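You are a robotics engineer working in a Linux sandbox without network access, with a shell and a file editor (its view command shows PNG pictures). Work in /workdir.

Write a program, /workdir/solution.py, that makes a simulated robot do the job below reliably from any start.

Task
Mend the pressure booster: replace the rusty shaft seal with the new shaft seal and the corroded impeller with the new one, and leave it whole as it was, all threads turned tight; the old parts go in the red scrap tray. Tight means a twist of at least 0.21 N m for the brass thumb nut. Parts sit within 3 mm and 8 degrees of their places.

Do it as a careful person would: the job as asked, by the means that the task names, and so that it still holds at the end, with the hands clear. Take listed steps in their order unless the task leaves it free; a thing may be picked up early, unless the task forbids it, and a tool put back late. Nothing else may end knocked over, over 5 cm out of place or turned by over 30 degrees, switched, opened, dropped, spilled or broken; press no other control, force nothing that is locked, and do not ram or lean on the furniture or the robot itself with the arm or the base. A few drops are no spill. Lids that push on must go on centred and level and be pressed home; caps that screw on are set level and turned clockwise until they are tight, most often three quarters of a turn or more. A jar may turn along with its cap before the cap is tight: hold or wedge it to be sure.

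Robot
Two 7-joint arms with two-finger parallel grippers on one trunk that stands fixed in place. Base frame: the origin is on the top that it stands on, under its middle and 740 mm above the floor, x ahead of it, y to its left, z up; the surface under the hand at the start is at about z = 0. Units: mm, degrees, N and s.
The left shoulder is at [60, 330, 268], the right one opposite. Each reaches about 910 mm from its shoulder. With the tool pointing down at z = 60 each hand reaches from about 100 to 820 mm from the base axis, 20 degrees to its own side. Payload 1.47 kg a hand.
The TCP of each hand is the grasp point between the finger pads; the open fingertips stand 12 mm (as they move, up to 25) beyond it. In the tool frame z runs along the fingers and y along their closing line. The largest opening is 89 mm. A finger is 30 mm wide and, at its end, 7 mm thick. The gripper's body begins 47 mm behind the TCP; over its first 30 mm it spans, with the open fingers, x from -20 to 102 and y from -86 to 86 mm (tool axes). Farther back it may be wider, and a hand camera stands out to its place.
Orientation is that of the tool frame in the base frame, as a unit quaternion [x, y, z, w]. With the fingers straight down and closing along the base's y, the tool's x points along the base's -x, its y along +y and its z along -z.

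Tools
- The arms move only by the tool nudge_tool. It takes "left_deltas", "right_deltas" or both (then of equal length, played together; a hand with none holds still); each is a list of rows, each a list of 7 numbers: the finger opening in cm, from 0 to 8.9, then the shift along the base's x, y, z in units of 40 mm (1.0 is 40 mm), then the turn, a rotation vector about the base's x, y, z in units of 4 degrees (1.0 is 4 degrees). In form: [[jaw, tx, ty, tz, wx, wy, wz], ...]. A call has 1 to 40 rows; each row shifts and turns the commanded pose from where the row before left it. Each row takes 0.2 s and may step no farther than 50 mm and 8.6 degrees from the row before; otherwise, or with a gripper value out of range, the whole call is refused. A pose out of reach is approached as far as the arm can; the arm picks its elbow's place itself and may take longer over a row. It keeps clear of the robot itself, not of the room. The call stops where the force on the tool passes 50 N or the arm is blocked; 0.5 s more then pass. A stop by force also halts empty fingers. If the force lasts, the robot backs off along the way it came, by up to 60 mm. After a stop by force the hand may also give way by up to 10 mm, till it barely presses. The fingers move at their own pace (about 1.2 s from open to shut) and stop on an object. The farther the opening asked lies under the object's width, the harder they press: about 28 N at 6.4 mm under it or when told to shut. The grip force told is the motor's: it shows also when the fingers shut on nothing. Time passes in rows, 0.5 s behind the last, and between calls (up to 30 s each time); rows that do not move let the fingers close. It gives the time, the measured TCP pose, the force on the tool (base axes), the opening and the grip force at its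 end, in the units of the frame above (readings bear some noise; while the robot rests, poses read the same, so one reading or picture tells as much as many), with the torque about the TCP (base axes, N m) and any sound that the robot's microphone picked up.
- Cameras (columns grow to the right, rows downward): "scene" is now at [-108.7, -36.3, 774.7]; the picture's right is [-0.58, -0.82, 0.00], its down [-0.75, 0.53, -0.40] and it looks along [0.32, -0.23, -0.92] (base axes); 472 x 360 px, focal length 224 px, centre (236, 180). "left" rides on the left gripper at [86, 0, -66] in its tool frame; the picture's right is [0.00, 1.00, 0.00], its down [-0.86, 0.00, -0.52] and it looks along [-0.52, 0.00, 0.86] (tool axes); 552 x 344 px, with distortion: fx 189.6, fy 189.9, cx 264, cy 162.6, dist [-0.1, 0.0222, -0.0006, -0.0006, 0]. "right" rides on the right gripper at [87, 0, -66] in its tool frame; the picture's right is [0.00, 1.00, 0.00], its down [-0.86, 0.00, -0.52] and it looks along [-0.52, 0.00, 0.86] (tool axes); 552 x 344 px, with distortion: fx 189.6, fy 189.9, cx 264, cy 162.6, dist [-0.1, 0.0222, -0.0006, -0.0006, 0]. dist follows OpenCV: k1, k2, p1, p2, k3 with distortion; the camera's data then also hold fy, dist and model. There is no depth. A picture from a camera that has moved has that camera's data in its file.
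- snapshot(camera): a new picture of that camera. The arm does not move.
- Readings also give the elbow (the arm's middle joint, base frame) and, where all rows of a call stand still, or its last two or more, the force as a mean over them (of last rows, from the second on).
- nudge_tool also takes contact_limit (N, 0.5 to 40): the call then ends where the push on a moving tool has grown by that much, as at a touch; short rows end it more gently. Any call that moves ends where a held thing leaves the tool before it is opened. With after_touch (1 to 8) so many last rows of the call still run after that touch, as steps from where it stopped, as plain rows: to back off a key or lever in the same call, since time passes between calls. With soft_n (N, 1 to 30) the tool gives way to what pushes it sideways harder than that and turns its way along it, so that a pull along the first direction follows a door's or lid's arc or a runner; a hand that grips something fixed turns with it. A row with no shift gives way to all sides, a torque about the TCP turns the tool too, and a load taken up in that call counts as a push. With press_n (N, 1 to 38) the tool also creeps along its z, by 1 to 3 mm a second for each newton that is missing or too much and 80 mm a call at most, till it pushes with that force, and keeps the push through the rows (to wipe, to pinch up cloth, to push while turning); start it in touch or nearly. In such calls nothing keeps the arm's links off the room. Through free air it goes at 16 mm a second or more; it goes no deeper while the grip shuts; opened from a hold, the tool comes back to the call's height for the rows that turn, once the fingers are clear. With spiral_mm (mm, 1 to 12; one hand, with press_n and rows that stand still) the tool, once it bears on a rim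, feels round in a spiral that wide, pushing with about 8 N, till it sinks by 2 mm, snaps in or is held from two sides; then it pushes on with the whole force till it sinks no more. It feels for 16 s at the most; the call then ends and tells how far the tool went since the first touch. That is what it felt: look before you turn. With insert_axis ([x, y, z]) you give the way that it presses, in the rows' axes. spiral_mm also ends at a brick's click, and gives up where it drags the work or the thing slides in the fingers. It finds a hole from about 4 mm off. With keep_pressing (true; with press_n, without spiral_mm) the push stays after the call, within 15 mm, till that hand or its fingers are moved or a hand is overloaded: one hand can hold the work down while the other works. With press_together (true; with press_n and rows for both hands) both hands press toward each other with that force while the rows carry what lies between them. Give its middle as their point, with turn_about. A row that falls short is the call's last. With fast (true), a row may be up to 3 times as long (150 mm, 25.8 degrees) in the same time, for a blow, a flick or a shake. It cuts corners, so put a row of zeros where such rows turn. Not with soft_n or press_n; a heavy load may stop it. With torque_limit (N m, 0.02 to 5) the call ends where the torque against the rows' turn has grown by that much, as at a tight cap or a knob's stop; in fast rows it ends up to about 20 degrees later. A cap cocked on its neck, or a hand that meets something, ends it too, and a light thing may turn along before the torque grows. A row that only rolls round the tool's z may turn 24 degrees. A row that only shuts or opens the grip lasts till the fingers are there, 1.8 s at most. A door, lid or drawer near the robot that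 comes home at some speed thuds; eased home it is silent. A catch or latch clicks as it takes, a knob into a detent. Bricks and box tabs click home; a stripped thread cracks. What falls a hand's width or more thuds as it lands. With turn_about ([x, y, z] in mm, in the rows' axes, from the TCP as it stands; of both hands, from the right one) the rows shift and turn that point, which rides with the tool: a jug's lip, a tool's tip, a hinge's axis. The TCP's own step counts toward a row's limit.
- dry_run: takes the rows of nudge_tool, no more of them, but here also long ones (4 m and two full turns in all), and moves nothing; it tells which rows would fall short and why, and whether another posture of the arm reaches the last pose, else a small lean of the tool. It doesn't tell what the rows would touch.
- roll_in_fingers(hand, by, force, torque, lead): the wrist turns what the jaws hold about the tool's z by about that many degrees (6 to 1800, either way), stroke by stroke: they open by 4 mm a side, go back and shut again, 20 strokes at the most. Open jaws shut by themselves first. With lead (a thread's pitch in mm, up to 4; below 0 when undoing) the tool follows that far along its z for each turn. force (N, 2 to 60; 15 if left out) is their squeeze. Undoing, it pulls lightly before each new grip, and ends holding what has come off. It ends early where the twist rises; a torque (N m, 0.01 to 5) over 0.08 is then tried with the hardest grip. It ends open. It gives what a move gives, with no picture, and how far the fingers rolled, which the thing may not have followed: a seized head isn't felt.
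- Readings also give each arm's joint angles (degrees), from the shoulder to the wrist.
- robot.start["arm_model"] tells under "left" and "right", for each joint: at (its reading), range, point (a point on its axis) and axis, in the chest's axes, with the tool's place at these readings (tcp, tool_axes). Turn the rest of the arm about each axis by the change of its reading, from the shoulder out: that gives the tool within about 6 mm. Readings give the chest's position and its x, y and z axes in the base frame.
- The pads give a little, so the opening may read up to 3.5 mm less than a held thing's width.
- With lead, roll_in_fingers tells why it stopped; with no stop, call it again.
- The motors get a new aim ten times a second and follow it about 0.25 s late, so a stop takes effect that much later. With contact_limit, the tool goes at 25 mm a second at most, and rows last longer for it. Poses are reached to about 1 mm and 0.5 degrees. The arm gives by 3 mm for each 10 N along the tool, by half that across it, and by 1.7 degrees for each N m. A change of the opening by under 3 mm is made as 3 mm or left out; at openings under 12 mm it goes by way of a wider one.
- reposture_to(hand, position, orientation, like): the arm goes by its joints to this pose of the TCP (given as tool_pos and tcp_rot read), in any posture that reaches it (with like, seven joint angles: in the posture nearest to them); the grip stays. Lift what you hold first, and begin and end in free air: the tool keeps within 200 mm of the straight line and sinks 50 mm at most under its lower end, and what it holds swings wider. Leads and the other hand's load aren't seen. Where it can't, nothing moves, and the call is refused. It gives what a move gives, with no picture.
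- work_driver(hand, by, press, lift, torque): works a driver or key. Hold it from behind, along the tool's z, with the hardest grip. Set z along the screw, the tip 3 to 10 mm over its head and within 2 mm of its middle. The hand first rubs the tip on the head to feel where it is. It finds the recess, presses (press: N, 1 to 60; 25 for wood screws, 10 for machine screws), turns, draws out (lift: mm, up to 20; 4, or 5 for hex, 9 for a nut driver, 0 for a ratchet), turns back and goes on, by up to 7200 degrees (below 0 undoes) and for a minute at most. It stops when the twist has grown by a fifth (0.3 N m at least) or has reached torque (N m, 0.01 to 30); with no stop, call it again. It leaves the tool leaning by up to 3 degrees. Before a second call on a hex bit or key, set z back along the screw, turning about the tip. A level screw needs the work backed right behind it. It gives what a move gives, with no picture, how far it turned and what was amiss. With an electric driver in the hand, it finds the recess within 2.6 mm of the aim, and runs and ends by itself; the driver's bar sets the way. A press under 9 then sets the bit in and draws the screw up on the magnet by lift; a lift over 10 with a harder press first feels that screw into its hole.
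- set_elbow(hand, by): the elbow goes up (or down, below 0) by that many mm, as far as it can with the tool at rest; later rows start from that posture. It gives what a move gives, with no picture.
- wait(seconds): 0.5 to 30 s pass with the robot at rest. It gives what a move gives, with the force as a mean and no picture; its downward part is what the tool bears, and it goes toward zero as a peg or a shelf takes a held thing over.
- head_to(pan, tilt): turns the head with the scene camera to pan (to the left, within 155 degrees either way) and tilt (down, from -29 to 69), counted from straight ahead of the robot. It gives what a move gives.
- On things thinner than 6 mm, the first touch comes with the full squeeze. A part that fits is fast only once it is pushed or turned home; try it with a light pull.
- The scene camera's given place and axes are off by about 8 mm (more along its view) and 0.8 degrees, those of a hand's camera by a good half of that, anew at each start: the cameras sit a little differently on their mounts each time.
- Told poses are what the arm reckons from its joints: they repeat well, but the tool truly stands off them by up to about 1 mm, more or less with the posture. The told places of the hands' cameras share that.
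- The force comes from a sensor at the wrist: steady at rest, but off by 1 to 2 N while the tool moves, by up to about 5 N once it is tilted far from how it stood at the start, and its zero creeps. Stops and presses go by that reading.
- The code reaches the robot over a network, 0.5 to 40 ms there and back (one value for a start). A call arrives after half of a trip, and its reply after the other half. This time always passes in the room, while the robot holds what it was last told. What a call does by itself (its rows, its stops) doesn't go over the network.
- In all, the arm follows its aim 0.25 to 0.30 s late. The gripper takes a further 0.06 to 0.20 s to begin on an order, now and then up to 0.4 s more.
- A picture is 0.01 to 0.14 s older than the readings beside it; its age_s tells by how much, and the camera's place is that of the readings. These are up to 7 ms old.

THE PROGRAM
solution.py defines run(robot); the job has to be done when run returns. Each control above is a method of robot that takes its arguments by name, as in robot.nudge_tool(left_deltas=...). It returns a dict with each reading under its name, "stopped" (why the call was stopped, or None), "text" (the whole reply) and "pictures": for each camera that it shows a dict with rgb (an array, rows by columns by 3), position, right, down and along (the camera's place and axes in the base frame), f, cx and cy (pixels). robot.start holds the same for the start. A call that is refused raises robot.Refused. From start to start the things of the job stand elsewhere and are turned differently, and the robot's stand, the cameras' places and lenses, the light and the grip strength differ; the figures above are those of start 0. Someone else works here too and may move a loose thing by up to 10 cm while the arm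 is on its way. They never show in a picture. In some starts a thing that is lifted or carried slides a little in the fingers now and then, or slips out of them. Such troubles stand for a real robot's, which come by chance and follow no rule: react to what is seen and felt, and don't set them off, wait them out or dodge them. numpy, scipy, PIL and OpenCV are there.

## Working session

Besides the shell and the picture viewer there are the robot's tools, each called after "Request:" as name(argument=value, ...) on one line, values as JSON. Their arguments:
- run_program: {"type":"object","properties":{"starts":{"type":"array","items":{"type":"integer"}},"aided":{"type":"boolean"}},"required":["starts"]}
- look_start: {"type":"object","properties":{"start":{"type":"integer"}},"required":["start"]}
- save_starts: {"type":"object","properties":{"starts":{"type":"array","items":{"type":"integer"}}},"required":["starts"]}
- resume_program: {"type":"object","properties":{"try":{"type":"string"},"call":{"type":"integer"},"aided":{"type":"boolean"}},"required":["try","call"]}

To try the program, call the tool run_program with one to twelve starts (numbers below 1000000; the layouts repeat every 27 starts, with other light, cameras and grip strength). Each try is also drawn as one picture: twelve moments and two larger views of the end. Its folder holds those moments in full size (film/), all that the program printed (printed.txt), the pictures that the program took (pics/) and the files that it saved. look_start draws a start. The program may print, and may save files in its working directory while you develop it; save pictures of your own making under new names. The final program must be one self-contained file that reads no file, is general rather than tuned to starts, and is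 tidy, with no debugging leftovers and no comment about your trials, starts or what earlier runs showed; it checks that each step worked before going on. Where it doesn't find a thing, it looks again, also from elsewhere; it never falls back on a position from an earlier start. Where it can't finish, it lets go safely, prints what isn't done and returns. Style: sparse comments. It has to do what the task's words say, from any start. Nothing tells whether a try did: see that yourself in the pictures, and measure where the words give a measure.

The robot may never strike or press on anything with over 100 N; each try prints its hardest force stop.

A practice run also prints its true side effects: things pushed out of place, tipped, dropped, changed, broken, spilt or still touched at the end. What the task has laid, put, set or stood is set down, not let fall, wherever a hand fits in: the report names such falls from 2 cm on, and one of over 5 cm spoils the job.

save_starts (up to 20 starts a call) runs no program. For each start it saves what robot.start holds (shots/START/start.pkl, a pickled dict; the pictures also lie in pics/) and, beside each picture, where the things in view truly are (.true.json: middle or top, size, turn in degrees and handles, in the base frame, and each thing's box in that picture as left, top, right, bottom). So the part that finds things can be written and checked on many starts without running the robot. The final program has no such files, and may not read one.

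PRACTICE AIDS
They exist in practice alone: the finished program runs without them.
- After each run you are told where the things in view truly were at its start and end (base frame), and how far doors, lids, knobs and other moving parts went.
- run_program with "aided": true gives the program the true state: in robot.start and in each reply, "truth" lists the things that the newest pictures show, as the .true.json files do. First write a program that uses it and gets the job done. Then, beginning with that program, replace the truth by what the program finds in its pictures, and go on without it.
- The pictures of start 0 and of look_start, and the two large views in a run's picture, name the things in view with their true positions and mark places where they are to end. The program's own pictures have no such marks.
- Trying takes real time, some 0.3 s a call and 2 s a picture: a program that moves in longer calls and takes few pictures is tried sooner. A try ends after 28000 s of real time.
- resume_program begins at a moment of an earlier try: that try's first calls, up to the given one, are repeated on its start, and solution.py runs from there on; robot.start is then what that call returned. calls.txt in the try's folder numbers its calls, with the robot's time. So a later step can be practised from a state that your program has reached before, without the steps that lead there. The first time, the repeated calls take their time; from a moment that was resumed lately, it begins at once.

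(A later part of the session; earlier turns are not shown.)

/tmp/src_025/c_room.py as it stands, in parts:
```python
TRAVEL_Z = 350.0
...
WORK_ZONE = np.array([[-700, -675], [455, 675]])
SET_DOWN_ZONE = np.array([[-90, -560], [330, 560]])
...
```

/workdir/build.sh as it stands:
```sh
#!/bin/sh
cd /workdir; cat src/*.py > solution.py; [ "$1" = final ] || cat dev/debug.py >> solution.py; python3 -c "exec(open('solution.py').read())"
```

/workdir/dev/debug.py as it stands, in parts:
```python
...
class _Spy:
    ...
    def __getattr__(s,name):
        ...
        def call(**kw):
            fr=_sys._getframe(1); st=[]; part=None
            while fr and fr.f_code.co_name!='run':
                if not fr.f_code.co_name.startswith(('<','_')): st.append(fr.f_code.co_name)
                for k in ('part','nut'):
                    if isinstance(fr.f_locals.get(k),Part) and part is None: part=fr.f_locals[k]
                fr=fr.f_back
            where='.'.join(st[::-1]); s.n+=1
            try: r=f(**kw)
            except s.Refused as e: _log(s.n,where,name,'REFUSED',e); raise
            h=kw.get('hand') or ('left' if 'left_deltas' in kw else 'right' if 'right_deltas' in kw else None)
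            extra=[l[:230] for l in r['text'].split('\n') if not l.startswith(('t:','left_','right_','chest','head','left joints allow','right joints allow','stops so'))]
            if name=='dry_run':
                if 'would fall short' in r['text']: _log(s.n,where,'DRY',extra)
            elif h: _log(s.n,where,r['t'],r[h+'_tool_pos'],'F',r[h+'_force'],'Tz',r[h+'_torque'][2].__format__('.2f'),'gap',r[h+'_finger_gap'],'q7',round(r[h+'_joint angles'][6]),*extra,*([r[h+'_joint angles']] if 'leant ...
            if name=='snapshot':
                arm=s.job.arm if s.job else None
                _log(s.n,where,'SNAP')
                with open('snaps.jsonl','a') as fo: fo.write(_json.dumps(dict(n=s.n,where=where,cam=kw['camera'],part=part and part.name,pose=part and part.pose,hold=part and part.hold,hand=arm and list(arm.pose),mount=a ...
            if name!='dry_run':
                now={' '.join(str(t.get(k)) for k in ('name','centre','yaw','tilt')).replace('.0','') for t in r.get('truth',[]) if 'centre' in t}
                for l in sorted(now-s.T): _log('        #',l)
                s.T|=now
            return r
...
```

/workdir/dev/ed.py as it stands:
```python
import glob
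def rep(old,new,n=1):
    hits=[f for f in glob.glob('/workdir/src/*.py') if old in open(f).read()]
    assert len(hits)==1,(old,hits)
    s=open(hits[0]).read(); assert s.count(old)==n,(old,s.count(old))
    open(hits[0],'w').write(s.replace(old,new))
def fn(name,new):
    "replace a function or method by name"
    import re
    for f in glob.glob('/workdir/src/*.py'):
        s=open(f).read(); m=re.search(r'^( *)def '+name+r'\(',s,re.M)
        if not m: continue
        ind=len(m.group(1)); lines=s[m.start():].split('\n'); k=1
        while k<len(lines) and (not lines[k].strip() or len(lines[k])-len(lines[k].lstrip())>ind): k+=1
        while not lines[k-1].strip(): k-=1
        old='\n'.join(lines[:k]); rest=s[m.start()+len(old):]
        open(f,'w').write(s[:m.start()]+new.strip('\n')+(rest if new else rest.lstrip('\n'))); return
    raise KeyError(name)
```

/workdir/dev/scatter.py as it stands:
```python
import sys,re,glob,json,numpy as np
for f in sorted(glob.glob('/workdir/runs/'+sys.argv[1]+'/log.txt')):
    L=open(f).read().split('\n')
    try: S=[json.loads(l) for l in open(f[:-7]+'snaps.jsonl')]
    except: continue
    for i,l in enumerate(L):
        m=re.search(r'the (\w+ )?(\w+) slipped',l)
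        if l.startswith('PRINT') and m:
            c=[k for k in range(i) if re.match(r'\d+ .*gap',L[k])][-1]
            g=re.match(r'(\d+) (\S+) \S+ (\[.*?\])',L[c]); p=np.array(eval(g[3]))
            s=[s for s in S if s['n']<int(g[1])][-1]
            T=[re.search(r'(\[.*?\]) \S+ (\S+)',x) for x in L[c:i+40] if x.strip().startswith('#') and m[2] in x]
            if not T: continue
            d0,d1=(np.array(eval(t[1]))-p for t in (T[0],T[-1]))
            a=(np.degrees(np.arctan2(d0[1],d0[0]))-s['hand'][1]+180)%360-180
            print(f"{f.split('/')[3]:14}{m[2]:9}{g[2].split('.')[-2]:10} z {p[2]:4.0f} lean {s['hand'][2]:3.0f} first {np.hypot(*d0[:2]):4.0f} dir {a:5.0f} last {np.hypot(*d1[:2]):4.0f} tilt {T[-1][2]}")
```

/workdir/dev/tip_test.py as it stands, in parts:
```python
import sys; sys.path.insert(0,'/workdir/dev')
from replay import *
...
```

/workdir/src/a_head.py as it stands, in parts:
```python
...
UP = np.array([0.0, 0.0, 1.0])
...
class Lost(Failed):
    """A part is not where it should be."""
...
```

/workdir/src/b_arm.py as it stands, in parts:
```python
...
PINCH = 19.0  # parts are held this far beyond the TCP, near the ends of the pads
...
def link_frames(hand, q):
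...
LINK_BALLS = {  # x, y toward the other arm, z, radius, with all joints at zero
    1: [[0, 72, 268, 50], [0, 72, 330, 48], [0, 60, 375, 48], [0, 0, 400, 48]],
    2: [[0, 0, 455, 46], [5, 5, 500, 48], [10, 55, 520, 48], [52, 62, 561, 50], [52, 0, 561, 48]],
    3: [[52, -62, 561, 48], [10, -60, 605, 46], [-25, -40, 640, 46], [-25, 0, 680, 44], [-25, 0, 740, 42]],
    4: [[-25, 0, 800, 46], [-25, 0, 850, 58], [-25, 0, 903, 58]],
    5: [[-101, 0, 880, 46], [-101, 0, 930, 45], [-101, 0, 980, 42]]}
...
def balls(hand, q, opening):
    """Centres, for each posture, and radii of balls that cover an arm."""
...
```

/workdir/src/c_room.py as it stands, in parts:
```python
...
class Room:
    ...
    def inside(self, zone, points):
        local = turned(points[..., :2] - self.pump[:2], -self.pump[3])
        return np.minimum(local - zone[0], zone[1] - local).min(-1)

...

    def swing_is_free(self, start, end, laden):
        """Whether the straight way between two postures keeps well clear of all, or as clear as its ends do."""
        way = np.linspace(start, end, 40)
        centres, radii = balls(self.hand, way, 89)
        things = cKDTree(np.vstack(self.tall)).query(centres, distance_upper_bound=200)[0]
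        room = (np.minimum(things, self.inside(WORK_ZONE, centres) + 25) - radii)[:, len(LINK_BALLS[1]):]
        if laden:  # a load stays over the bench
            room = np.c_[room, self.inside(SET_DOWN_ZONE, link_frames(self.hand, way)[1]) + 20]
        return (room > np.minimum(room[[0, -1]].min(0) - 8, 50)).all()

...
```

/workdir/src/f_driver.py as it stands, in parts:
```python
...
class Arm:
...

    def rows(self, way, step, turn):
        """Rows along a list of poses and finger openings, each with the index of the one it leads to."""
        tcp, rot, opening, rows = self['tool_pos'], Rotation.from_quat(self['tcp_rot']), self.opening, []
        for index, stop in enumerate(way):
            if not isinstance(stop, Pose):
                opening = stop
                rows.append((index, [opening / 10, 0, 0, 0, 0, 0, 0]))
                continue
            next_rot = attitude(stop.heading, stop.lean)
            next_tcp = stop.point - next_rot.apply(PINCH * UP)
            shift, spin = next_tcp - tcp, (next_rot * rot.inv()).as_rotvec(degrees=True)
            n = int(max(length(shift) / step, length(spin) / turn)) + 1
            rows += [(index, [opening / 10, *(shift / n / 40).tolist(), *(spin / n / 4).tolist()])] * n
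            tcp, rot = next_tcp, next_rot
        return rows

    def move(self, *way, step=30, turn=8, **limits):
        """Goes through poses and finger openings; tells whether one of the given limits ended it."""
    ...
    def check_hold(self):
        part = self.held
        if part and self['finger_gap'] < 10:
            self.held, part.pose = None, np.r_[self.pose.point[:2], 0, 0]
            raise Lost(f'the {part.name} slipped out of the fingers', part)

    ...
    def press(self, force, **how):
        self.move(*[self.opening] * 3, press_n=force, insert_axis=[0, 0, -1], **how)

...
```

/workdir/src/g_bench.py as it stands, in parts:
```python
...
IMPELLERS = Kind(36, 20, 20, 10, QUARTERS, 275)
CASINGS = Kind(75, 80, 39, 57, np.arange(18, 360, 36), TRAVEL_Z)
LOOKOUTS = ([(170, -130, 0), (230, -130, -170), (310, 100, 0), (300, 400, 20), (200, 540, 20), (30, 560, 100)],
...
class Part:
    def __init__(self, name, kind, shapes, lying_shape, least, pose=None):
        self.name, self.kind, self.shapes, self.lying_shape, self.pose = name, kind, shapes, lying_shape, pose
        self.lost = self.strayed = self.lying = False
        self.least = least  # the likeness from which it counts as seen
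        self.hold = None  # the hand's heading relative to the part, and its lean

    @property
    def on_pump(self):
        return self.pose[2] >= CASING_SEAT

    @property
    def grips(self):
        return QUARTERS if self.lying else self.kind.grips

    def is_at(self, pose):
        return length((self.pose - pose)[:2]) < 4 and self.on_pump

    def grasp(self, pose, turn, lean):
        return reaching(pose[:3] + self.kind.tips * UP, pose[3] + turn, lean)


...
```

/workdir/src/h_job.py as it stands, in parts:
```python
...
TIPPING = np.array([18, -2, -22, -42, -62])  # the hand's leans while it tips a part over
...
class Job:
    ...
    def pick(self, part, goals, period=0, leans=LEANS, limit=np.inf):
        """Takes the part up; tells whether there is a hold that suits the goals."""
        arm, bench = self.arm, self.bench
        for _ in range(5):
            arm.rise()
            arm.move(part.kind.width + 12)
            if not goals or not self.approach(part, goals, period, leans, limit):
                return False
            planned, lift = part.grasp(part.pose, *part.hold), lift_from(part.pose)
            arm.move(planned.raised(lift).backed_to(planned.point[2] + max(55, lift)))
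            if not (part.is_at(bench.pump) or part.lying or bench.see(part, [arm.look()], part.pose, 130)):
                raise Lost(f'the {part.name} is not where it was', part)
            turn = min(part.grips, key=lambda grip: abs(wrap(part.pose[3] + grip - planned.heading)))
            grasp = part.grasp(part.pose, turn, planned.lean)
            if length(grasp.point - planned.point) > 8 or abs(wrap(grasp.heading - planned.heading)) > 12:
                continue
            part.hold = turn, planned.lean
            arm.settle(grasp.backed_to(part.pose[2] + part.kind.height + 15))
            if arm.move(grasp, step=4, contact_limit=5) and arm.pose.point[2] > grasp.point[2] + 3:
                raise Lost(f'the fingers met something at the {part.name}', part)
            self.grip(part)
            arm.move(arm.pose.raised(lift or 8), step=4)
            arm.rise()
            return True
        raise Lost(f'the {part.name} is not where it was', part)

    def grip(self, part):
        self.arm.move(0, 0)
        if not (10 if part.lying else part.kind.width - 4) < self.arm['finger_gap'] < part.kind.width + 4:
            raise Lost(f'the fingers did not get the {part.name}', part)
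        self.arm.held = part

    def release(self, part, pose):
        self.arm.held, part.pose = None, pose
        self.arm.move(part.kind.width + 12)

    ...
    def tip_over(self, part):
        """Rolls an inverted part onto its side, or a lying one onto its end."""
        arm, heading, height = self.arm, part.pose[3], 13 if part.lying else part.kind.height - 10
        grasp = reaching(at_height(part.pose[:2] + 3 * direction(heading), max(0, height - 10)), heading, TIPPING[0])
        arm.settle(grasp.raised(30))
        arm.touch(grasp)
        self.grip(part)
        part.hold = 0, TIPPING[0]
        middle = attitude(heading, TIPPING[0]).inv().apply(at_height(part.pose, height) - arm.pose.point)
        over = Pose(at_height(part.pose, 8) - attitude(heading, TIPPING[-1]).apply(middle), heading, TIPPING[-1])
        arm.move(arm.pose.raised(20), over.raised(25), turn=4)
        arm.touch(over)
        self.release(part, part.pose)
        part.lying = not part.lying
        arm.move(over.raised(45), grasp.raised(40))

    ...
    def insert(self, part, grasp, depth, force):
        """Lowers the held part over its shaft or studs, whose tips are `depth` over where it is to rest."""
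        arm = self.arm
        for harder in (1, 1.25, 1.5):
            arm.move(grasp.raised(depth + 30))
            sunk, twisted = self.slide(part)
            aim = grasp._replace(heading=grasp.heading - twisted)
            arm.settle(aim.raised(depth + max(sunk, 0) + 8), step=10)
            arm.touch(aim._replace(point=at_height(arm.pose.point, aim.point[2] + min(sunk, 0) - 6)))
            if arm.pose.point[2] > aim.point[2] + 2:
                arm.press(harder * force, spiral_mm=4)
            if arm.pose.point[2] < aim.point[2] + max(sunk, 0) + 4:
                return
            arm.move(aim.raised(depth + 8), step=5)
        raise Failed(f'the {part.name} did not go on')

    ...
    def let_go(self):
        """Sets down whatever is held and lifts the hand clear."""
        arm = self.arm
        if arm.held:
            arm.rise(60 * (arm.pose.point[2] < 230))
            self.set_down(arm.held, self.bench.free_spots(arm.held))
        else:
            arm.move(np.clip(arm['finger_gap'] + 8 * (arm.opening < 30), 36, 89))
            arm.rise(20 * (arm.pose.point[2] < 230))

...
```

```bash
cd /workdir && cat > /tmp/e.py <<'E'
import sys; sys.path.insert(0,'/workdir/dev')
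from ed import *
fn('grip','''
    def grip(self, part):
        """Takes hold with no more squeeze than is needed."""
        arm, width = self.arm, part.kind.height if part.lying and part.hold[0] % 180 else part.kind.width
        arm.move(width - 3, width - 3)
        if not arm.is_gripping or arm['finger_gap'] > part.kind.width + 4:
            raise Lost(f'the fingers did not get the {part.name}', part)
        arm.held = part
''')
rep('''    def rows(self, way''','''    @property
    def is_gripping(self):
        return self['gripper_force'] > 6 and self['finger_gap'] > 10

    def rows(self, way''')
rep("if part and self['finger_gap'] < 10:","if part and not self.is_gripping:")
rep('''        self.grip(part)
        part.hold = 0, TIPPING[0]
''','''        part.hold = 0, TIPPING[0]
        self.grip(part)
''')
rep('''                arm.press(harder''','''                arm.move(0)
                arm.press(harder''')
rep("np.clip(arm['finger_gap'] + 8 * (arm.opening < 30), 36, 89)","np.clip(arm['finger_gap'] + 8 * arm.is_gripping, 36, 89)")
fn('swing_is_free','''
    def swing_is_free(self, start, end, load):
        """Whether the straight way between two postures keeps well clear of all, or as clear as its ends do."""
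        way, tall = np.linspace(start, end, 40), cKDTree(np.vstack(self.tall))
        centres, radii = balls(self.hand, way, 89)
        things = tall.query(centres, distance_upper_bound=200)[0]
        room = (np.minimum(things, self.inside(WORK_ZONE, centres) + 25) - radii)[:, len(LINK_BALLS[1]):]
        if load:  # it also stays over the bench
            middle = link_frames(self.hand, way)[1] - (PINCH + load.kind.tips) * UP
            room = np.c_[room, tall.query(middle)[0] - load.kind.radius, self.inside(SET_DOWN_ZONE, middle) + 20]
        return (room > np.minimum(room[[0, -1]].min(0) - 8, 50)).all()
''')
rep("np.arange(18, 360, 36), TRAVEL_Z)","np.arange(18, 360, 36), 300)")
E
python3 /tmp/e.py; sed -i "s/'gap',r\[h+'_finger_gap'\],/'gap',r[h+'_finger_gap'],'N%.0f'%r[h+'_gripper_force'],/" dev/debug.py; ./build.sh; grep -h "pick.grip" runs/029*/log.txt | awk '{print $(NF-2)}' | sort -n | uniq -c | tr '\n' ' ' | tr -s ' '
```

```text
 2 0.0 11 19.9 10 20.0 5 20.1 4 20.2 1 25.5 5 25.6 3 25.8 8 25.9 11 26.0 3 26.4 1 26.8 1 26.9 1 27.0 4 27.1 2 27.2 1 27.3 6 27.4 1 27.5 7 27.6 4 27.7 1 27.8 1 28.1 2 37.9 15 38.0 1 38.1 4 38.2 1 38.4 
```

Request:
run_program(starts=[144,147,148,149,155,156,157,160,161,73,69,140], aided=true)

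```text
start 144: the program ran to its end; ended at 1324 s after 670 calls; force stops 0; side effects: none; picture: runs/030_start144/film.png
truly, at the start (base frame, mm): new shaft seal middle [111.0, 24.0, 11.0], turned 146.0 degrees; new impeller middle [218.0, 412.0, 10.0], turned 73.0 degrees; booster casing middle [147.0, 180.0, 152.0], turned -90.0 degrees; brass thumb nut middle [210.0, 180.0, 172.0], turned -90.0 degrees; brass thumb nut middle [120.0, 235.0, 172.0], turned -90.0 degrees; brass thumb nut middle [120.0, 125.0, 172.0], turned -90.0 degrees; pump scrap top [220.0, -205.0, 4.0], turned -89.0 degrees; blue float middle [378.0, -40.0, 21.0], turned -79.0 degrees; booster leaflet middle [432.0, 448.0, 133.0], turned -74.0 degrees; blue nozzle strip middle [478.0, 100.0, 8.0], turned -92.0 degrees
truly, at the end (base frame, mm): booster casing middle [146.0, 181.0, 152.0], turned -90.0 degrees; brass thumb nut middle [210.0, 180.0, 172.0], turned 152.0 degrees; brass thumb nut middle [120.0, 235.0, 172.0], turned 124.0 degrees; brass thumb nut middle [120.0, 125.0, 172.0], turned 167.0 degrees; rusty shaft seal middle [271.0, -204.0, 15.0], turned -36.0 degrees; corroded impeller middle [187.0, -204.0, 14.0], turned -20.0 degrees; pump scrap top [220.0, -205.0, 4.0], turned -89.0 degrees; booster leaflet middle [432.0, 448.0, 133.0], turned -74.0 degrees
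While taking the nuts off: the nut slipped out of the fingers.
While taking the nuts off: the nut slipped out of the fingers.
While taking the nuts off: the nut slipped out of the fingers.
While taking the nuts off: the nut slipped out of the fingers.
While taking the nuts off: the nut slipped out of the fingers.
While taking the nuts off: the nut slipped out of the fingers.
While taking the nuts off: the nut slipped out of the fingers.
The pressure booster is mended.

start 147: the program ran to its end; ended at 937 s after 401 calls; force stops 0; side effects: none; picture: runs/030_start147/film.png
truly, at the start (base frame, mm): new shaft seal middle [231.0, -159.0, 11.0], turned -76.0 degrees; new impeller middle [126.0, 21.0, 10.0], turned -40.0 degrees; booster casing middle [97.0, -170.0, 152.0], turned -90.0 degrees; brass thumb nut middle [160.0, -170.0, 172.0], turned -90.0 degrees; brass thumb nut middle [70.0, -115.0, 172.0], turned -90.0 degrees; brass thumb nut middle [70.0, -225.0, 172.0], turned -90.0 degrees; pump scrap top [17.0, -528.0, 4.0], turned -120.0 degrees; booster leaflet middle [427.0, 72.0, 133.0], turned -83.0 degrees; blue float middle [328.0, -390.0, 21.0], turned -79.0 degrees
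truly, at the end (base frame, mm): new shaft seal middle [98.0, -170.0, 128.0], turned 12.0 degrees; booster casing middle [97.0, -169.0, 152.0], turned -90.0 degrees; brass thumb nut middle [160.0, -170.0, 172.0], turned 163.0 degrees; brass thumb nut middle [70.0, -115.0, 172.0], turned 147.0 degrees; brass thumb nut middle [70.0, -225.0, 172.0], turned 98.0 degrees; rusty shaft seal middle [-24.0, -503.0, 15.0], turned 110.0 degrees; corroded impeller middle [42.0, -547.0, 14.0], turned 70.0 degrees; pump scrap top [17.0, -528.0, 4.0], turned -120.0 degrees
The pressure booster is mended.

start 148: the program ran to its end; ended at 892 s after 415 calls; force stops 0; side effects: none; picture: runs/030_start148/film.png
truly, at the start (base frame, mm): new shaft seal middle [265.0, -6.0, 11.0], turned 75.0 degrees; new impeller middle [187.0, 125.0, 10.0], turned -143.0 degrees; booster casing middle [147.0, -120.0, 152.0], turned -90.0 degrees; brass thumb nut middle [210.0, -120.0, 172.0], turned -90.0 degrees; brass thumb nut middle [120.0, -65.0, 172.0], turned -90.0 degrees; brass thumb nut middle [120.0, -175.0, 172.0], turned -90.0 degrees; booster leaflet middle [406.0, 139.0, 133.0], turned -89.0 degrees; blue float middle [378.0, -340.0, 21.0], turned -79.0 degrees
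truly, at the end (base frame, mm): new shaft seal middle [148.0, -120.0, 128.0], turned -13.0 degrees; new impeller middle [148.0, -120.0, 149.0], turned -90.0 degrees; booster casing middle [147.0, -120.0, 152.0], turned -90.0 degrees; brass thumb nut middle [210.0, -120.0, 172.0], turned 173.0 degrees; brass thumb nut middle [120.0, -65.0, 172.0], turned 179.0 degrees; brass thumb nut middle [120.0, -175.0, 172.0], turned 169.0 degrees; rusty shaft seal middle [5.0, -508.0, 15.0], turned 118.0 degrees; corroded impeller middle [81.0, -526.0, 14.0], turned 100.0 degrees; pump scrap top [50.0, -514.0, 4.0], turned -101.0 degrees
While fitting the new seal: the fingers did not get the new seal.
The pressure booster is mended.

start 149: the program ran to its end; ended at 1141 s after 518 calls; force stops 0; side effects: none; picture: runs/030_start149/film.png
truly, at the start (base frame, mm): new shaft seal middle [236.0, 17.0, 11.0], turned 133.0 degrees; new impeller middle [78.0, 152.0, 10.0], turned 142.0 degrees; booster casing middle [147.0, -120.0, 152.0], turned -90.0 degrees; brass thumb nut middle [210.0, -120.0, 172.0], turned -90.0 degrees; brass thumb nut middle [120.0, -65.0, 172.0], turned -90.0 degrees; brass thumb nut middle [120.0, -175.0, 172.0], turned -90.0 degrees; booster leaflet middle [421.0, 157.0, 133.0], turned -86.0 degrees; grey nozzle strip middle [378.0, -620.0, 8.0], turned -76.0 degrees; blue float middle [378.0, -340.0, 21.0], turned -79.0 degrees; red scrap tray middle [109.0, -520.0, 14.0], turned -72.0 degrees; blue nozzle strip middle [478.0, -200.0, 8.0], turned -92.0 degrees
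truly, at the end (base frame, mm): new shaft seal middle [148.0, -120.0, 128.0], turned 132.0 degrees; new impeller middle [148.0, -120.0, 149.0], turned -90.0 degrees; booster casing middle [147.0, -120.0, 152.0], turned -90.0 degrees; brass thumb nut middle [210.0, -120.0, 172.0], turned 114.0 degrees; brass thumb nut middle [120.0, -65.0, 172.0], turned -179.0 degrees; brass thumb nut middle [120.0, -175.0, 172.0], turned 173.0 degrees; rusty shaft seal middle [155.0, -505.0, 15.0], turned 166.0 degrees; corroded impeller middle [79.0, -535.0, 14.0], turned 100.0 degrees; pump scrap top [109.0, -520.0, 4.0], turned -72.0 degrees
While taking the casing off: the casing slipped out of the fingers.
While screwing the nuts on: the nut slipped out of the fingers.
While screwing the nuts on: the nut slipped out of the fingers.
The pressure booster is mended.

start 155: the program ran to its end; ended at 1590 s after 936 calls; force stops 0; side effects: none; picture: runs/030_start155/film.png
truly, at the start (base frame, mm): new shaft seal middle [44.0, 198.0, 11.0], turned 150.0 degrees; new impeller middle [226.0, 49.0, 10.0], turned -32.0 degrees; booster casing middle [147.0, -120.0, 152.0], turned -90.0 degrees; brass thumb nut middle [210.0, -120.0, 172.0], turned -90.0 degrees; brass thumb nut middle [120.0, -65.0, 172.0], turned -90.0 degrees; brass thumb nut middle [120.0, -175.0, 172.0], turned -90.0 degrees; pump scrap top [187.0, -495.0, 4.0], turned -108.0 degrees; blue float middle [378.0, -340.0, 21.0], turned -79.0 degrees; booster leaflet middle [445.0, 170.0, 133.0], turned -97.0 degrees; red scrap tray middle [187.0, -495.0, 14.0], turned -108.0 degrees
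truly, at the end (base frame, mm): new impeller middle [148.0, -120.0, 149.0], turned -90.0 degrees; booster casing middle [147.0, -120.0, 152.0], turned -90.0 degrees; brass thumb nut middle [210.0, -120.0, 172.0], turned 162.0 degrees; brass thumb nut middle [125.0, -273.0, 13.0], turned 16.0 degrees; brass thumb nut middle [171.0, 150.0, 8.0], turned -168.0 degrees; rusty shaft seal middle [141.0, -483.0, 15.0], turned 140.0 degrees; corroded impeller middle [215.0, -511.0, 14.0], turned 130.0 degrees; pump scrap top [187.0, -495.0, 4.0], turned -108.0 degrees; booster leaflet middle [445.0, 170.0, 133.0], turned -97.0 degrees
While screwing the nuts on: the nut slipped out of the fingers.
While screwing the nuts on: the nut was not found.
While screwing the nuts on: the nut was not found.
While screwing the nuts on: the nut was not found.
While screwing the nuts on: the nut was not found.
Not done: screwing the nuts on and all that follows it.

start 156: the program ran to its end; ended at 817 s after 374 calls; force stops 0; side effects: none; picture: runs/030_start156/film.png
truly, at the start (base frame, mm): new shaft seal middle [166.0, 42.0, 11.0], turned 34.0 degrees; new impeller middle [318.0, -207.0, 10.0], turned -174.0 degrees; booster casing middle [147.0, -120.0, 152.0], turned -90.0 degrees; brass thumb nut middle [210.0, -120.0, 172.0], turned -90.0 degrees; brass thumb nut middle [120.0, -65.0, 172.0], turned -90.0 degrees; brass thumb nut middle [120.0, -175.0, 172.0], turned -90.0 degrees; pump scrap top [177.0, -523.0, 4.0], turned -122.0 degrees; booster leaflet middle [435.0, 139.0, 133.0], turned -75.0 degrees; blue float middle [378.0, -340.0, 21.0], turned -79.0 degrees; red scrap tray middle [177.0, -523.0, 14.0], turned -122.0 degrees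; blue nozzle strip middle [478.0, -200.0, 8.0], turned -92.0 degrees; grey nozzle strip middle [378.0, -620.0, 8.0], turned -76.0 degrees
truly, at the end (base frame, mm): new impeller middle [148.0, -120.0, 149.0], turned -90.0 degrees; booster casing middle [147.0, -119.0, 152.0], turned -90.0 degrees; brass thumb nut middle [210.0, -120.0, 172.0], turned 161.0 degrees; brass thumb nut middle [120.0, -65.0, 172.0], turned 178.0 degrees; brass thumb nut middle [120.0, -175.0, 172.0], turned 170.0 degrees; rusty shaft seal middle [140.0, -494.0, 15.0], turned 119.0 degrees; corroded impeller middle [205.0, -541.0, 14.0], turned 120.0 degrees; pump scrap top [177.0, -523.0, 4.0], turned -122.0 degrees
The pressure booster is mended.

start 157: the program ran to its end; ended at 1033 s after 459 calls; force stops 0; side effects: none; picture: runs/030_start157/film.png
truly, at the start (base frame, mm): new shaft seal middle [91.0, 49.0, 11.0], turned -37.0 degrees; new impeller middle [206.0, -58.0, 10.0], turned 106.0 degrees; booster casing middle [97.0, -170.0, 152.0], turned -90.0 degrees; brass thumb nut middle [160.0, -170.0, 172.0], turned -90.0 degrees; brass thumb nut middle [70.0, -115.0, 172.0], turned -90.0 degrees; brass thumb nut middle [70.0, -225.0, 172.0], turned -90.0 degrees; pump scrap top [27.0, -545.0, 4.0], turned -70.0 degrees; booster leaflet middle [427.0, 70.0, 133.0], turned -95.0 degrees; blue float middle [328.0, -390.0, 21.0], turned -79.0 degrees
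truly, at the end (base frame, mm): new impeller middle [98.0, -170.0, 149.0], turned 90.0 degrees; booster casing middle [97.0, -171.0, 152.0], turned -90.0 degrees; brass thumb nut middle [160.0, -170.0, 172.0], turned 164.0 degrees; brass thumb nut middle [70.0, -115.0, 172.0], turned 143.0 degrees; brass thumb nut middle [70.0, -225.0, 172.0], turned 95.0 degrees; rusty shaft seal middle [74.0, -531.0, 15.0], turned -3.0 degrees; corroded impeller middle [-2.0, -566.0, 14.0], turned 80.0 degrees; pump scrap top [27.0, -545.0, 4.0], turned -70.0 degrees
While fitting the new seal: the fingers did not get the new seal.
The pressure booster is mended.

start 160: the program ran to its end; ended at 366 s after 144 calls; force stops 0; side effects: none; picture: runs/030_start160/film.png
truly, at the start (base frame, mm): new shaft seal middle [110.0, 28.0, 11.0], turned -35.0 degrees; new impeller middle [3.0, 123.0, 10.0], turned 167.0 degrees; booster casing middle [147.0, -120.0, 152.0], turned -90.0 degrees; brass thumb nut middle [210.0, -120.0, 172.0], turned -90.0 degrees; brass thumb nut middle [120.0, -65.0, 172.0], turned -90.0 degrees; brass thumb nut middle [120.0, -175.0, 172.0], turned -90.0 degrees; booster leaflet middle [393.0, 152.0, 133.0], turned -85.0 degrees; blue nozzle strip middle [478.0, -200.0, 8.0], turned -92.0 degrees; blue float middle [378.0, -340.0, 21.0], turned -79.0 degrees; grey nozzle strip middle [378.0, -620.0, 8.0], turned -76.0 degrees
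truly, at the end (base frame, mm): new shaft seal middle [110.0, 28.0, 11.0], turned -35.0 degrees; new impeller middle [3.0, 123.0, 10.0], turned 167.0 degrees; booster casing middle [147.0, -120.0, 152.0], turned -90.0 degrees; brass thumb nut middle [233.0, 41.0, 8.0], turned 177.0 degrees; brass thumb nut middle [173.0, 96.0, 8.0], turned -170.0 degrees; brass thumb nut middle [152.0, -164.0, 172.0], turned 174.0 degrees; pump scrap top [137.0, -476.0, 4.0], turned -97.0 degrees
While taking the nuts off: the nut slipped out of the fingers.
While taking the nuts off: there is no room to turn a nut.
While taking the nuts off: there is no room to turn a nut.
While taking the nuts off: there is no room to turn a nut.
While taking the nuts off: there is no room to turn a nut.
Not done: taking the nuts off and all that follows it.

start 161: the program ran to its end; ended at 827 s after 373 calls; force stops 0; side effects: none; picture: runs/030_start161/film.png
truly, at the start (base frame, mm): new shaft seal middle [208.0, -30.0, 11.0], turned -148.0 degrees; new impeller middle [293.0, 220.0, 10.0], turned -106.0 degrees; booster casing middle [147.0, 80.0, 152.0], turned -90.0 degrees; brass thumb nut middle [210.0, 80.0, 172.0], turned -90.0 degrees; brass thumb nut middle [120.0, 135.0, 172.0], turned -90.0 degrees; brass thumb nut middle [120.0, 25.0, 172.0], turned -90.0 degrees; pump scrap top [189.0, -167.0, 4.0], turned -115.0 degrees; booster leaflet middle [468.0, 327.0, 133.0], turned -88.0 degrees; blue float middle [378.0, -140.0, 21.0], turned -79.0 degrees
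truly, at the end (base frame, mm): booster casing middle [147.0, 79.0, 152.0], turned -90.0 degrees; brass thumb nut middle [210.0, 80.0, 172.0], turned -175.0 degrees; brass thumb nut middle [120.0, 135.0, 172.0], turned 173.0 degrees; brass thumb nut middle [120.0, 25.0, 172.0], turned 161.0 degrees; rusty shaft seal middle [146.0, -145.0, 15.0], turned 115.0 degrees; corroded impeller middle [220.0, -178.0, 14.0], turned -70.0 degrees; pump scrap top [189.0, -167.0, 4.0], turned -115.0 degrees; booster leaflet middle [468.0, 327.0, 133.0], turned -88.0 degrees
The pressure booster is mended.

start 73: the program ran to its end; ended at 278 s after 146 calls; force stops 0; side effects: none; picture: runs/030_start73/film.png
truly, at the start (base frame, mm): new shaft seal middle [302.0, 122.0, 11.0], turned 171.0 degrees; new impeller middle [172.0, 384.0, 10.0], turned 177.0 degrees; booster casing middle [147.0, 180.0, 152.0], turned -90.0 degrees; brass thumb nut middle [210.0, 180.0, 172.0], turned -90.0 degrees; brass thumb nut middle [120.0, 235.0, 172.0], turned -90.0 degrees; brass thumb nut middle [120.0, 125.0, 172.0], turned -90.0 degrees; pump scrap top [101.0, -183.0, 4.0], turned -96.0 degrees; blue float middle [378.0, -40.0, 21.0], turned -79.0 degrees; booster leaflet middle [354.0, 494.0, 133.0], turned -83.0 degrees; blue nozzle strip middle [478.0, 100.0, 8.0], turned -92.0 degrees
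truly, at the end (base frame, mm): new shaft seal middle [302.0, 122.0, 11.0], turned 171.0 degrees; new impeller middle [172.0, 384.0, 10.0], turned 177.0 degrees; booster casing middle [147.0, 180.0, 152.0], turned -90.0 degrees; brass thumb nut middle [210.0, 180.0, 179.0], turned 153.0 degrees; brass thumb nut middle [120.0, 235.0, 172.0], turned -90.0 degrees; brass thumb nut middle [120.0, 125.0, 172.0], turned -90.0 degrees; pump scrap top [101.0, -183.0, 4.0], turned -96.0 degrees
While taking the nuts off: the fingers did not get the nut.
While taking the nuts off: the fingers did not get the nut.
While taking the nuts off: the fingers did not get the nut.
While taking the nuts off: the fingers did not get the nut.
Not done: taking the nuts off and all that follows it.

start 69: the program ran to its end; ended at 902 s after 411 calls; force stops 0; side effects: none; picture: runs/030_start69/film.png
truly, at the start (base frame, mm): new shaft seal middle [270.0, -75.0, 11.0], turned 172.0 degrees; new impeller middle [184.0, -273.0, 10.0], turned 67.0 degrees; booster casing middle [153.0, -80.0, 152.0], turned 90.0 degrees; brass thumb nut middle [90.0, -80.0, 172.0], turned 90.0 degrees; brass thumb nut middle [180.0, -135.0, 172.0], turned 90.0 degrees; brass thumb nut middle [180.0, -25.0, 172.0], turned 90.0 degrees; pump scrap top [144.0, 152.0, 4.0], turned 99.0 degrees
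truly, at the end (base frame, mm): new shaft seal middle [152.0, -80.0, 128.0], turned -157.0 degrees; new impeller middle [152.0, -80.0, 149.0], turned 91.0 degrees; booster casing middle [153.0, -80.0, 152.0], turned 90.0 degrees; brass thumb nut middle [90.0, -80.0, 172.0], turned -35.0 degrees; brass thumb nut middle [180.0, -135.0, 172.0], turned -17.0 degrees; brass thumb nut middle [180.0, -25.0, 172.0], turned -4.0 degrees; rusty shaft seal middle [95.0, 144.0, 15.0], turned 135.0 degrees; corroded impeller middle [174.0, 156.0, 14.0], turned 80.0 degrees; pump scrap top [144.0, 152.0, 4.0], turned 99.0 degrees
The pressure booster is mended.

start 140: the program ran to its end; ended at 1157 s after 558 calls; force stops 0; side effects: none; picture: runs/030_start140/film.png
truly, at the start (base frame, mm): new impeller middle [274.0, 341.0, 10.0], turned -9.0 degrees; booster casing middle [147.0, 180.0, 152.0], turned -90.0 degrees; brass thumb nut middle [210.0, 180.0, 172.0], turned -90.0 degrees; brass thumb nut middle [120.0, 235.0, 172.0], turned -90.0 degrees; brass thumb nut middle [120.0, 125.0, 172.0], turned -90.0 degrees; pump scrap top [208.0, -179.0, 4.0], turned -93.0 degrees; blue float middle [378.0, -40.0, 21.0], turned -79.0 degrees; blue nozzle strip middle [478.0, 100.0, 8.0], turned -92.0 degrees; booster leaflet middle [466.0, 413.0, 133.0], turned -89.0 degrees
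truly, at the end (base frame, mm): booster casing middle [147.0, 179.0, 152.0], turned -90.0 degrees; brass thumb nut middle [210.0, 180.0, 172.0], turned 150.0 degrees; brass thumb nut middle [120.0, 235.0, 172.0], turned 91.0 degrees; brass thumb nut middle [346.0, -17.0, 8.0], turned -62.0 degrees; rusty shaft seal middle [161.0, -173.0, 15.0], turned -35.0 degrees; corroded impeller middle [240.0, -182.0, 14.0], turned -70.0 degrees; pump scrap top [208.0, -179.0, 4.0], turned -93.0 degrees; booster leaflet middle [466.0, 413.0, 133.0], turned -89.0 degrees
While putting the casing back: the casing slipped out of the fingers.
While screwing the nuts on: the nut slipped out of the fingers.
While screwing the nuts on: the nut is not where it was.
While screwing the nuts on: the nut is not where it was.
While screwing the nuts on: the nut is not where it was.
While screwing the nuts on: the nut is not where it was.
Not done: screwing the nuts on and all that follows it.
```

```bash
cd /workdir && python3 dev/scatter.py '030*'; grep -h "\.grip" runs/030*/log.txt | awk '{print $(NF-2)}' | sort | uniq -c | tr '\n' ' ' | tr -s ' '; echo; ./at 030_start144 1 3 0 150;  ./at 030_start73 1 1 0 150; ./at 030_start140 3 5 0 150; grep "match\|> seek" runs/030_start140/log.txt | tail -3; grep "match" runs/030_start155/log.txt | head -4; grep "# brass" runs/030_start155/log.txt | tail -2
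```

```text
030_start140  casing   rise       z  228 lean  -0 first   16 dir   -41 last   16 tilt 0
030_start140  nut      rise       z  174 lean  -0 first  111 dir    31 last  111 tilt 180
030_start144  nut      rise       z  284 lean   0 first   12 dir  -172 last   12 tilt 0
030_start144  nut      pick       z  221 lean  10 first    3 dir   176 last    3 tilt 0
030_start144  nut      pick       z  221 lean  10 first    3 dir  -174 last    3 tilt 0
030_start144  nut      set_down   z  112 lean   0 first    2 dir   149 last    2 tilt 0
030_start149  casing   set_down   z  126 lean   0 first    2 dir  -127 last    2 tilt 0
030_start149  nut      rise       z  134 lean   0 first   39 dir     6 last   39 tilt 180
030_start149  nut      travel     z  283 lean  -0 first    3 dir   -89 last    3 tilt 180
030_start155  nut      travel     z  284 lean  -0 first  171 dir  -176 last  171 tilt 90
030_start160  nut      rise       z  284 lean   0 first   34 dir   -59 last   34 tilt 0
 2 N0 1 N15 30 N16 39 N17 56 N18 14 N19 4 N4 
88 unscrew.swivel 265.2 [121.3 232.1 200.2] F [0.9 -0.1 0.2] Tz 0.02 gap 36.5 N0
89 unscrew.grip 266.7 [121.2 232.0 200.1] F [0.9 0.1 0.1] Tz 0.01 gap 27.4 N18
90 unscrew.touch 269.3 [121.1 232.3 214.5] F [1.0 0.1 -0.6] Tz 0.02 gap 27.4 N18
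 # nut [119 235 193] 111 0
91 unscrew.rise 270.3 [126.6 224.7 283.7] F [0.8 0.0 -0.2] Tz 0.01 gap 24.3 N0 STOP3 the held thing left the tool
 # nut [120 235 179] 104 0
PRINT While taking the nuts off: the nut slipped out of the fingers.
43 unscrew.swivel 120.0 [210.6 180.6 198.0] F [0.1 0.3 -0.4] Tz 0.01 gap 35.9 N0
44 unscrew.grip 121.5 [210.4 180.3 198.0] F [-1.3 -1.4 -0.4] Tz 0.00 gap 25.6 N4
PRINT While taking the nuts off: the fingers did not get the nut.
457 fetch.pick 988.1 [344.4 -17.3 368.6] F [-0.1 0.7 -0.3] Tz 0.01 gap 38.8 N0
 > approach nut False (300 0)
 > free_spots nut [301.9 140.5] [281.9 65.5] [236.9 5.5] [151.9 -24.5] [351.9 90.5] [301.9 210.5]
458 take_up.pick 989.1 [344.4 -17.3 368.7] F [-0.3 0.8 0.0] Tz 0.01 gap 38.8 N0
459 attempt.screw_on.fetch_upright.fetch.put_aside.take_up.pick.approach.hover.travel.swing_to 993.0 [345.5 -16.0 368.8] F [-0.2 1.0 0.3] Tz 0.00 gap 
 > approach nut True (330 0)
461 take_up.pick 995.6 [345.1 -16.3 81.8] F [-0.5 0.7 0.4] Tz 0.00 gap 38.8 N0
462 attempt.screw_on.fetch_upright.fetch.put_aside.take_up.pick.look SNAP
 > search 1 130 1.33 [212.1 114.4 0.0 1.0] 1.29 [345.2 -16.8 0.0 1.0]
 > see nut False [345.2 -16.2 0.0 0.0]
PRINT While screwing the nuts on: the nut is not where it was.
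    > match 3 0 1.76 [344.8, -16.7, 0.0, 6.0]
    > match 3 360 1.27 [344.3, -14.2, 0.0, 10.0]
    > seek nut [344.8, -16.7, 0.0, 6.0] False
    > match 3 0 0.70 [205.7, -93.9, 115.0, -2.0]
    > match 3 360 0.73 [200.7, -93.4, 115.0, 314.0]
    > match 3 0 0.66 [201.4, -93.9, 115.0, 4.0]
    > match 3 360 0.77 [206.9, -88.9, 115.0, 264.0]
        # brass thumb nut [301, -281, 265] 123 0
        # brass thumb nut [125, -273, 13] 16 90
```

```bash
cd /workdir && ./lg 030_start144 92 400 130 | grep "PRINT\|grip\|left the tool\|> seek\|> approach\|# nut" | head -70; ./lg 030_start73 25 44 130 | grep -v "#" | tail -16
```

```text
 > seek nut [119.8 234.7 171.5 2.0] False
 > approach nut True (260 10)
122 pick.grip 312.8 [119.1 232.0 199.7] F [1.0 -0.4 0.2] Tz 0.02 gap 25.8 N17
 # nut [120 235 179] 102 0
123 take_up.pick 314.2 [119.4 232.0 221.2] F [0.7 -0.1 0.1] Tz 0.01 gap 23.6 N0 STOP6 the held thing left the tool
 # nut [120 235 179] 103 0
PRINT While taking the nuts off: the nut slipped out of the fingers.
 > seek nut [120.0 235.2 171.5 -6.0] False
 > approach nut True (350 10)
156 pick.grip 356.6 [123.0 234.0 200.3] F [0.9 -0.3 0.3] Tz 0.03 gap 27.4 N18
157 take_up.pick 358.0 [123.4 234.4 220.9] F [0.9 -0.3 -0.2] Tz -0.02 gap 20.1 N0 STOP6 the held thing left the tool
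 # nut [120 235 179] 93 0
PRINT While taking the nuts off: the nut slipped out of the fingers.
 > seek nut [120.0 235.2 171.5 -6.0] False
 > approach nut True (350 10)
190 pick.grip 401.0 [123.8 233.9 200.6] F [0.9 -0.5 0.4] Tz -0.01 gap 25.8 N16
191 take_up.pick 402.5 [123.3 234.0 221.5] F [0.9 -0.2 0.2] Tz 0.00 gap 23.9 N0 STOP6 the held thing left the tool
PRINT While taking the nuts off: the nut slipped out of the fingers.
 > seek nut [119.9 235.2 171.5 -4.0] False
 > approach nut True (350 10)
223 pick.grip 444.7 [123.8 234.4 200.5] F [0.9 -0.2 0.2] Tz -0.02 gap 27.4 N18
224 take_up.pick 446.3 [123.4 234.2 222.4] F [0.8 0.1 0.0] Tz 0.00 gap 23.6 N0 STOP6 the held thing left the tool
PRINT While taking the nuts off: the nut slipped out of the fingers.
 > seek nut [120.4 234.2 171.5 6.0] False
 > approach nut True (250 10)
256 pick.grip 489.4 [118.9 231.9 199.1] F [1.5 -0.3 0.4] Tz 0.06 gap 27.4 N18
257 take_up.pick 490.9 [118.3 232.4 221.7] F [0.6 0.1 0.3] Tz 0.02 gap 23.9 N0 STOP6 the held thing left the tool
PRINT While taking the nuts off: the nut slipped out of the fingers.
 > seek nut [120.4 235.4 171.5 0.0] False
 > approach nut True (260 10)
290 pick.grip 533.6 [119.2 231.9 200.2] F [0.6 -0.1 0.5] Tz 0.02 gap 27.4 N18
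 # nut [120 235 201] 104 1
 # nut [118 224 262] 104 0
 # nut [343 253 261] 173 0
 # nut [310 270 53] 173 0
 # nut [304 275 16] 173 0
 # nut [303 274 8] 173 0
 # nut [120 125 172] 174 0
 # nut [120 125 173] 85 0
 # nut [120 125 174] -6 0
 # nut [120 125 175] -96 0
 # nut [120 125 176] 174 0
 # nut [120 125 177] 84 0
 # nut [120 125 178] -6 0
 # nut [120 125 179] -96 0
 # nut [119 125 179] 174 0
322 unscrew.grip 625.4 [119.6 124.6 197.6] F [0.2 0.0 0.5] Tz 0.01 gap 25.5 N18
 # nut [120 125 179] 174 0
 # nut [120 125 194] 174 0
 # nut [119 124 265] 174 1
 # nut [274 -5 265] -166 0
328 unscrew.set_down 633.2 [273.2 -5.1 111.7] F [0.3 -0.1 0.2] Tz 0.00 gap 23.2 N0 heard: thud STOP7 the held thing left the tool
 # nut [273 -3 8] -167 0
PRINT While taking the nuts off: the nut slipped out of the fingers.
 > seek nut [273.6 -3.4 0.0 2.0] False
 > approach casing True (306 0)
360 pick.grip 687.7 [148.1 179.7 193.8] F [0.2 -0.4 0.2] Tz 0.00 gap 38.0 N17
 > approach corroded impeller True (180 0)
378 pick.grip 716.6 [147.6 179.4 174.1] F [0.2 -0.1 0.6] Tz 0.01 gap 20.1 N16
 > approach rusty seal True (300 0)
399 pick.grip 746.7 [148.2 179.6 146.6] F [0.1 0.0 0.5] Tz 0.06 gap 27.4 N19
31 unscrew.feel_nut 55.3 [211.3 178.8 190.7] F [-0.4 0.0 -0.2] Tz 0.00 gap 35.9 N0
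32 feel_nut.swivel 57.6 [210.2 179.2 190.7] F [-3.1 0.2 0.6] Tz 0.00 gap 27.9 N22
33 unscrew.feel_nut 59.1 [211.2 179.3 190.4] F [0.1 0.2 0.1] Tz 0.00 gap 35.9 N0
 > feel_nut [-0.9 1.0]
34 stroke.swivel 64.2 [209.6 180.2 191.5] F [0.2 0.2 -0.5] Tz 0.00 gap 35.9 N0
35 stroke.swivel 70.9 [210.0 179.5 192.7] F [0.0 0.4 -0.2] Tz 0.00 gap 35.9 N0
36 stroke.swivel 77.7 [210.0 180.7 193.3] F [-0.1 -0.2 -0.2] Tz 0.00 gap 35.9 N0
37 stroke.swivel 84.2 [209.9 179.7 194.4] F [-0.1 -0.2 -0.3] Tz 0.00 gap 35.9 N0
38 stroke.swivel 90.9 [210.9 180.1 195.1] F [-0.4 0.0 -0.7] Tz 0.00 gap 35.9 N0
39 stroke.swivel 97.9 [209.9 180.3 196.0] F [0.2 0.7 -0.5] Tz 0.00 gap 35.9 N0
40 stroke.swivel 104.6 [210.0 179.9 197.1] F [0.1 0.1 0.1] Tz 0.00 gap 35.9 N0
41 stroke.swivel 111.5 [210.1 180.5 197.9] F [0.2 0.4 -0.4] Tz 0.00 gap 35.9 N0
42 stroke.swivel 118.3 [209.6 179.6 198.2] F [-0.1 0.1 -0.1] Tz 0.00 gap 35.9 N0
43 unscrew.swivel 120.0 [210.6 180.6 198.0] F [0.1 0.3 -0.4] Tz 0.01 gap 35.9 N0
44 unscrew.grip 121.5 [210.4 180.3 198.0] F [-1.3 -1.4 -0.4] Tz 0.00 gap 25.6 N4
PRINT While taking the nuts off: the fingers did not get the nut.
```

```bash
cd /workdir && ./at 030_start155 1 3 90 150 | grep -v "look_closely\|hover.rise\|search [0-9]* 3" | cut -c1-120 | sed 's/attempt.recover.//; s/F \[.*//' | head -50
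```

```text
318 pick.grip 680.8 [302.5 -280.0 27.5] 
 # nut [303 -280 8] 123 0
319 fetch.pick 682.0 [302.4 -280.2 34.8] 
 # nut [303 -280 15] 123 0
320 pick.rise 684.5 [301.0 -280.8 284.5] 
 # nut [301 -281 265] 123 0
321 attempt.screw_on.reach_stud.hover.travel.swing_to 685.8 [291.7 -233.3 284.1] 
 # nut [125 -273 13] 16 90
PRINT While screwing the nuts on: the nut slipped out of the fingers.
322 recover.let_go 686.9 [291.5 -234.7 284.3] 
323 let_go.rise 688.3 [291.2 -234.2 368.7] 
324 seek.look_from.travel.swing_to 691.5 [294.9 -212.9 368.9] 
325 seek.look_from.look SNAP
326 seek.look_from.travel.swing_to 693.9 [272.7 -227.0 369.0] 
327 seek.look_from.look SNAP
328 seek.look_from.travel.swing_to 696.4 [282.2 -251.3 368.7] 
329 seek.look_from.look SNAP
330 seek.look_from.travel.swing_to 698.9 [307.9 -245.7 369.2] 
331 seek.look_from.look SNAP
 > search 4 600 0.98 [127.1 -276.5 0.0 1.0] 0.86 [168.4 147.3 0.0 0.0]
 > search 4 72 1.21 [188.2 -110.4 115.0 -1.0] 1.04 [193.9 -85.4 115.0 -1.0]
 > search 4 52 1.66 [205.7 -119.7 164.0 -1.0]
 > match 3 0 0.70 [205.7 -93.9 115.0 -2.0]
 > match 3 360 0.73 [200.7 -93.4 115.0 314.0]
 > match 3 0 0.66 [201.4 -93.9 115.0 4.0]
 > match 3 360 0.77 [206.9 -88.9 115.0 264.0]
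361 look_from.rise 744.8 [193.8 -86.4 369.0] 
362 seek.look_round.look_from.travel.swing_to 748.0 [170.3 130.4 369.0] 
363 seek.look_round.look_from.look SNAP
364 seek.look_round.look_from.travel.swing_to 752.3 [229.8 129.7 369.2] 
365 seek.look_round.look_from.look SNAP
366 seek.look_round.look_from.travel.swing_to 756.0 [310.2 -100.8 369.0] 
367 seek.look_round.look_from.look SNAP
368 seek.look_round.look_from.travel.swing_to 757.9 [299.8 -400.7 368.9] 
369 seek.look_round.look_from.look SNAP
370 seek.look_round.look_from.travel.swing_to 759.7 [200.1 -540.7 368.5] 
371 seek.look_round.look_from.look SNAP
372 seek.look_round.look_from.travel.swing_to 761.3 [29.6 -560.0 369.2] 
373 seek.look_round.look_from.look SNAP
 > search 10 600 1.79 [169.0 147.9 0.0 -1.0] 1.33 [122.1 -274.0 0.0 -1.0]
 > search 10 72 1.21 [188.2 -110.4 115.0 -1.0] 1.08 [193.9 -84.7 115.0 -1.0]
 > search 10 52 1.78 [205.7 -121.0 164.0 -1.0]
 > match 3 0 0.29 [223.4 -180.2 115.0 0.0]
 > match 3 360 0.46 [224.9 -180.2 115.0 346.0]
 > match 3 0 0.00 [158.9 -76.0 115.0 -6.0]
 > match 3 360 0.02 [193.4 -43.0 115.0 196.0]
```

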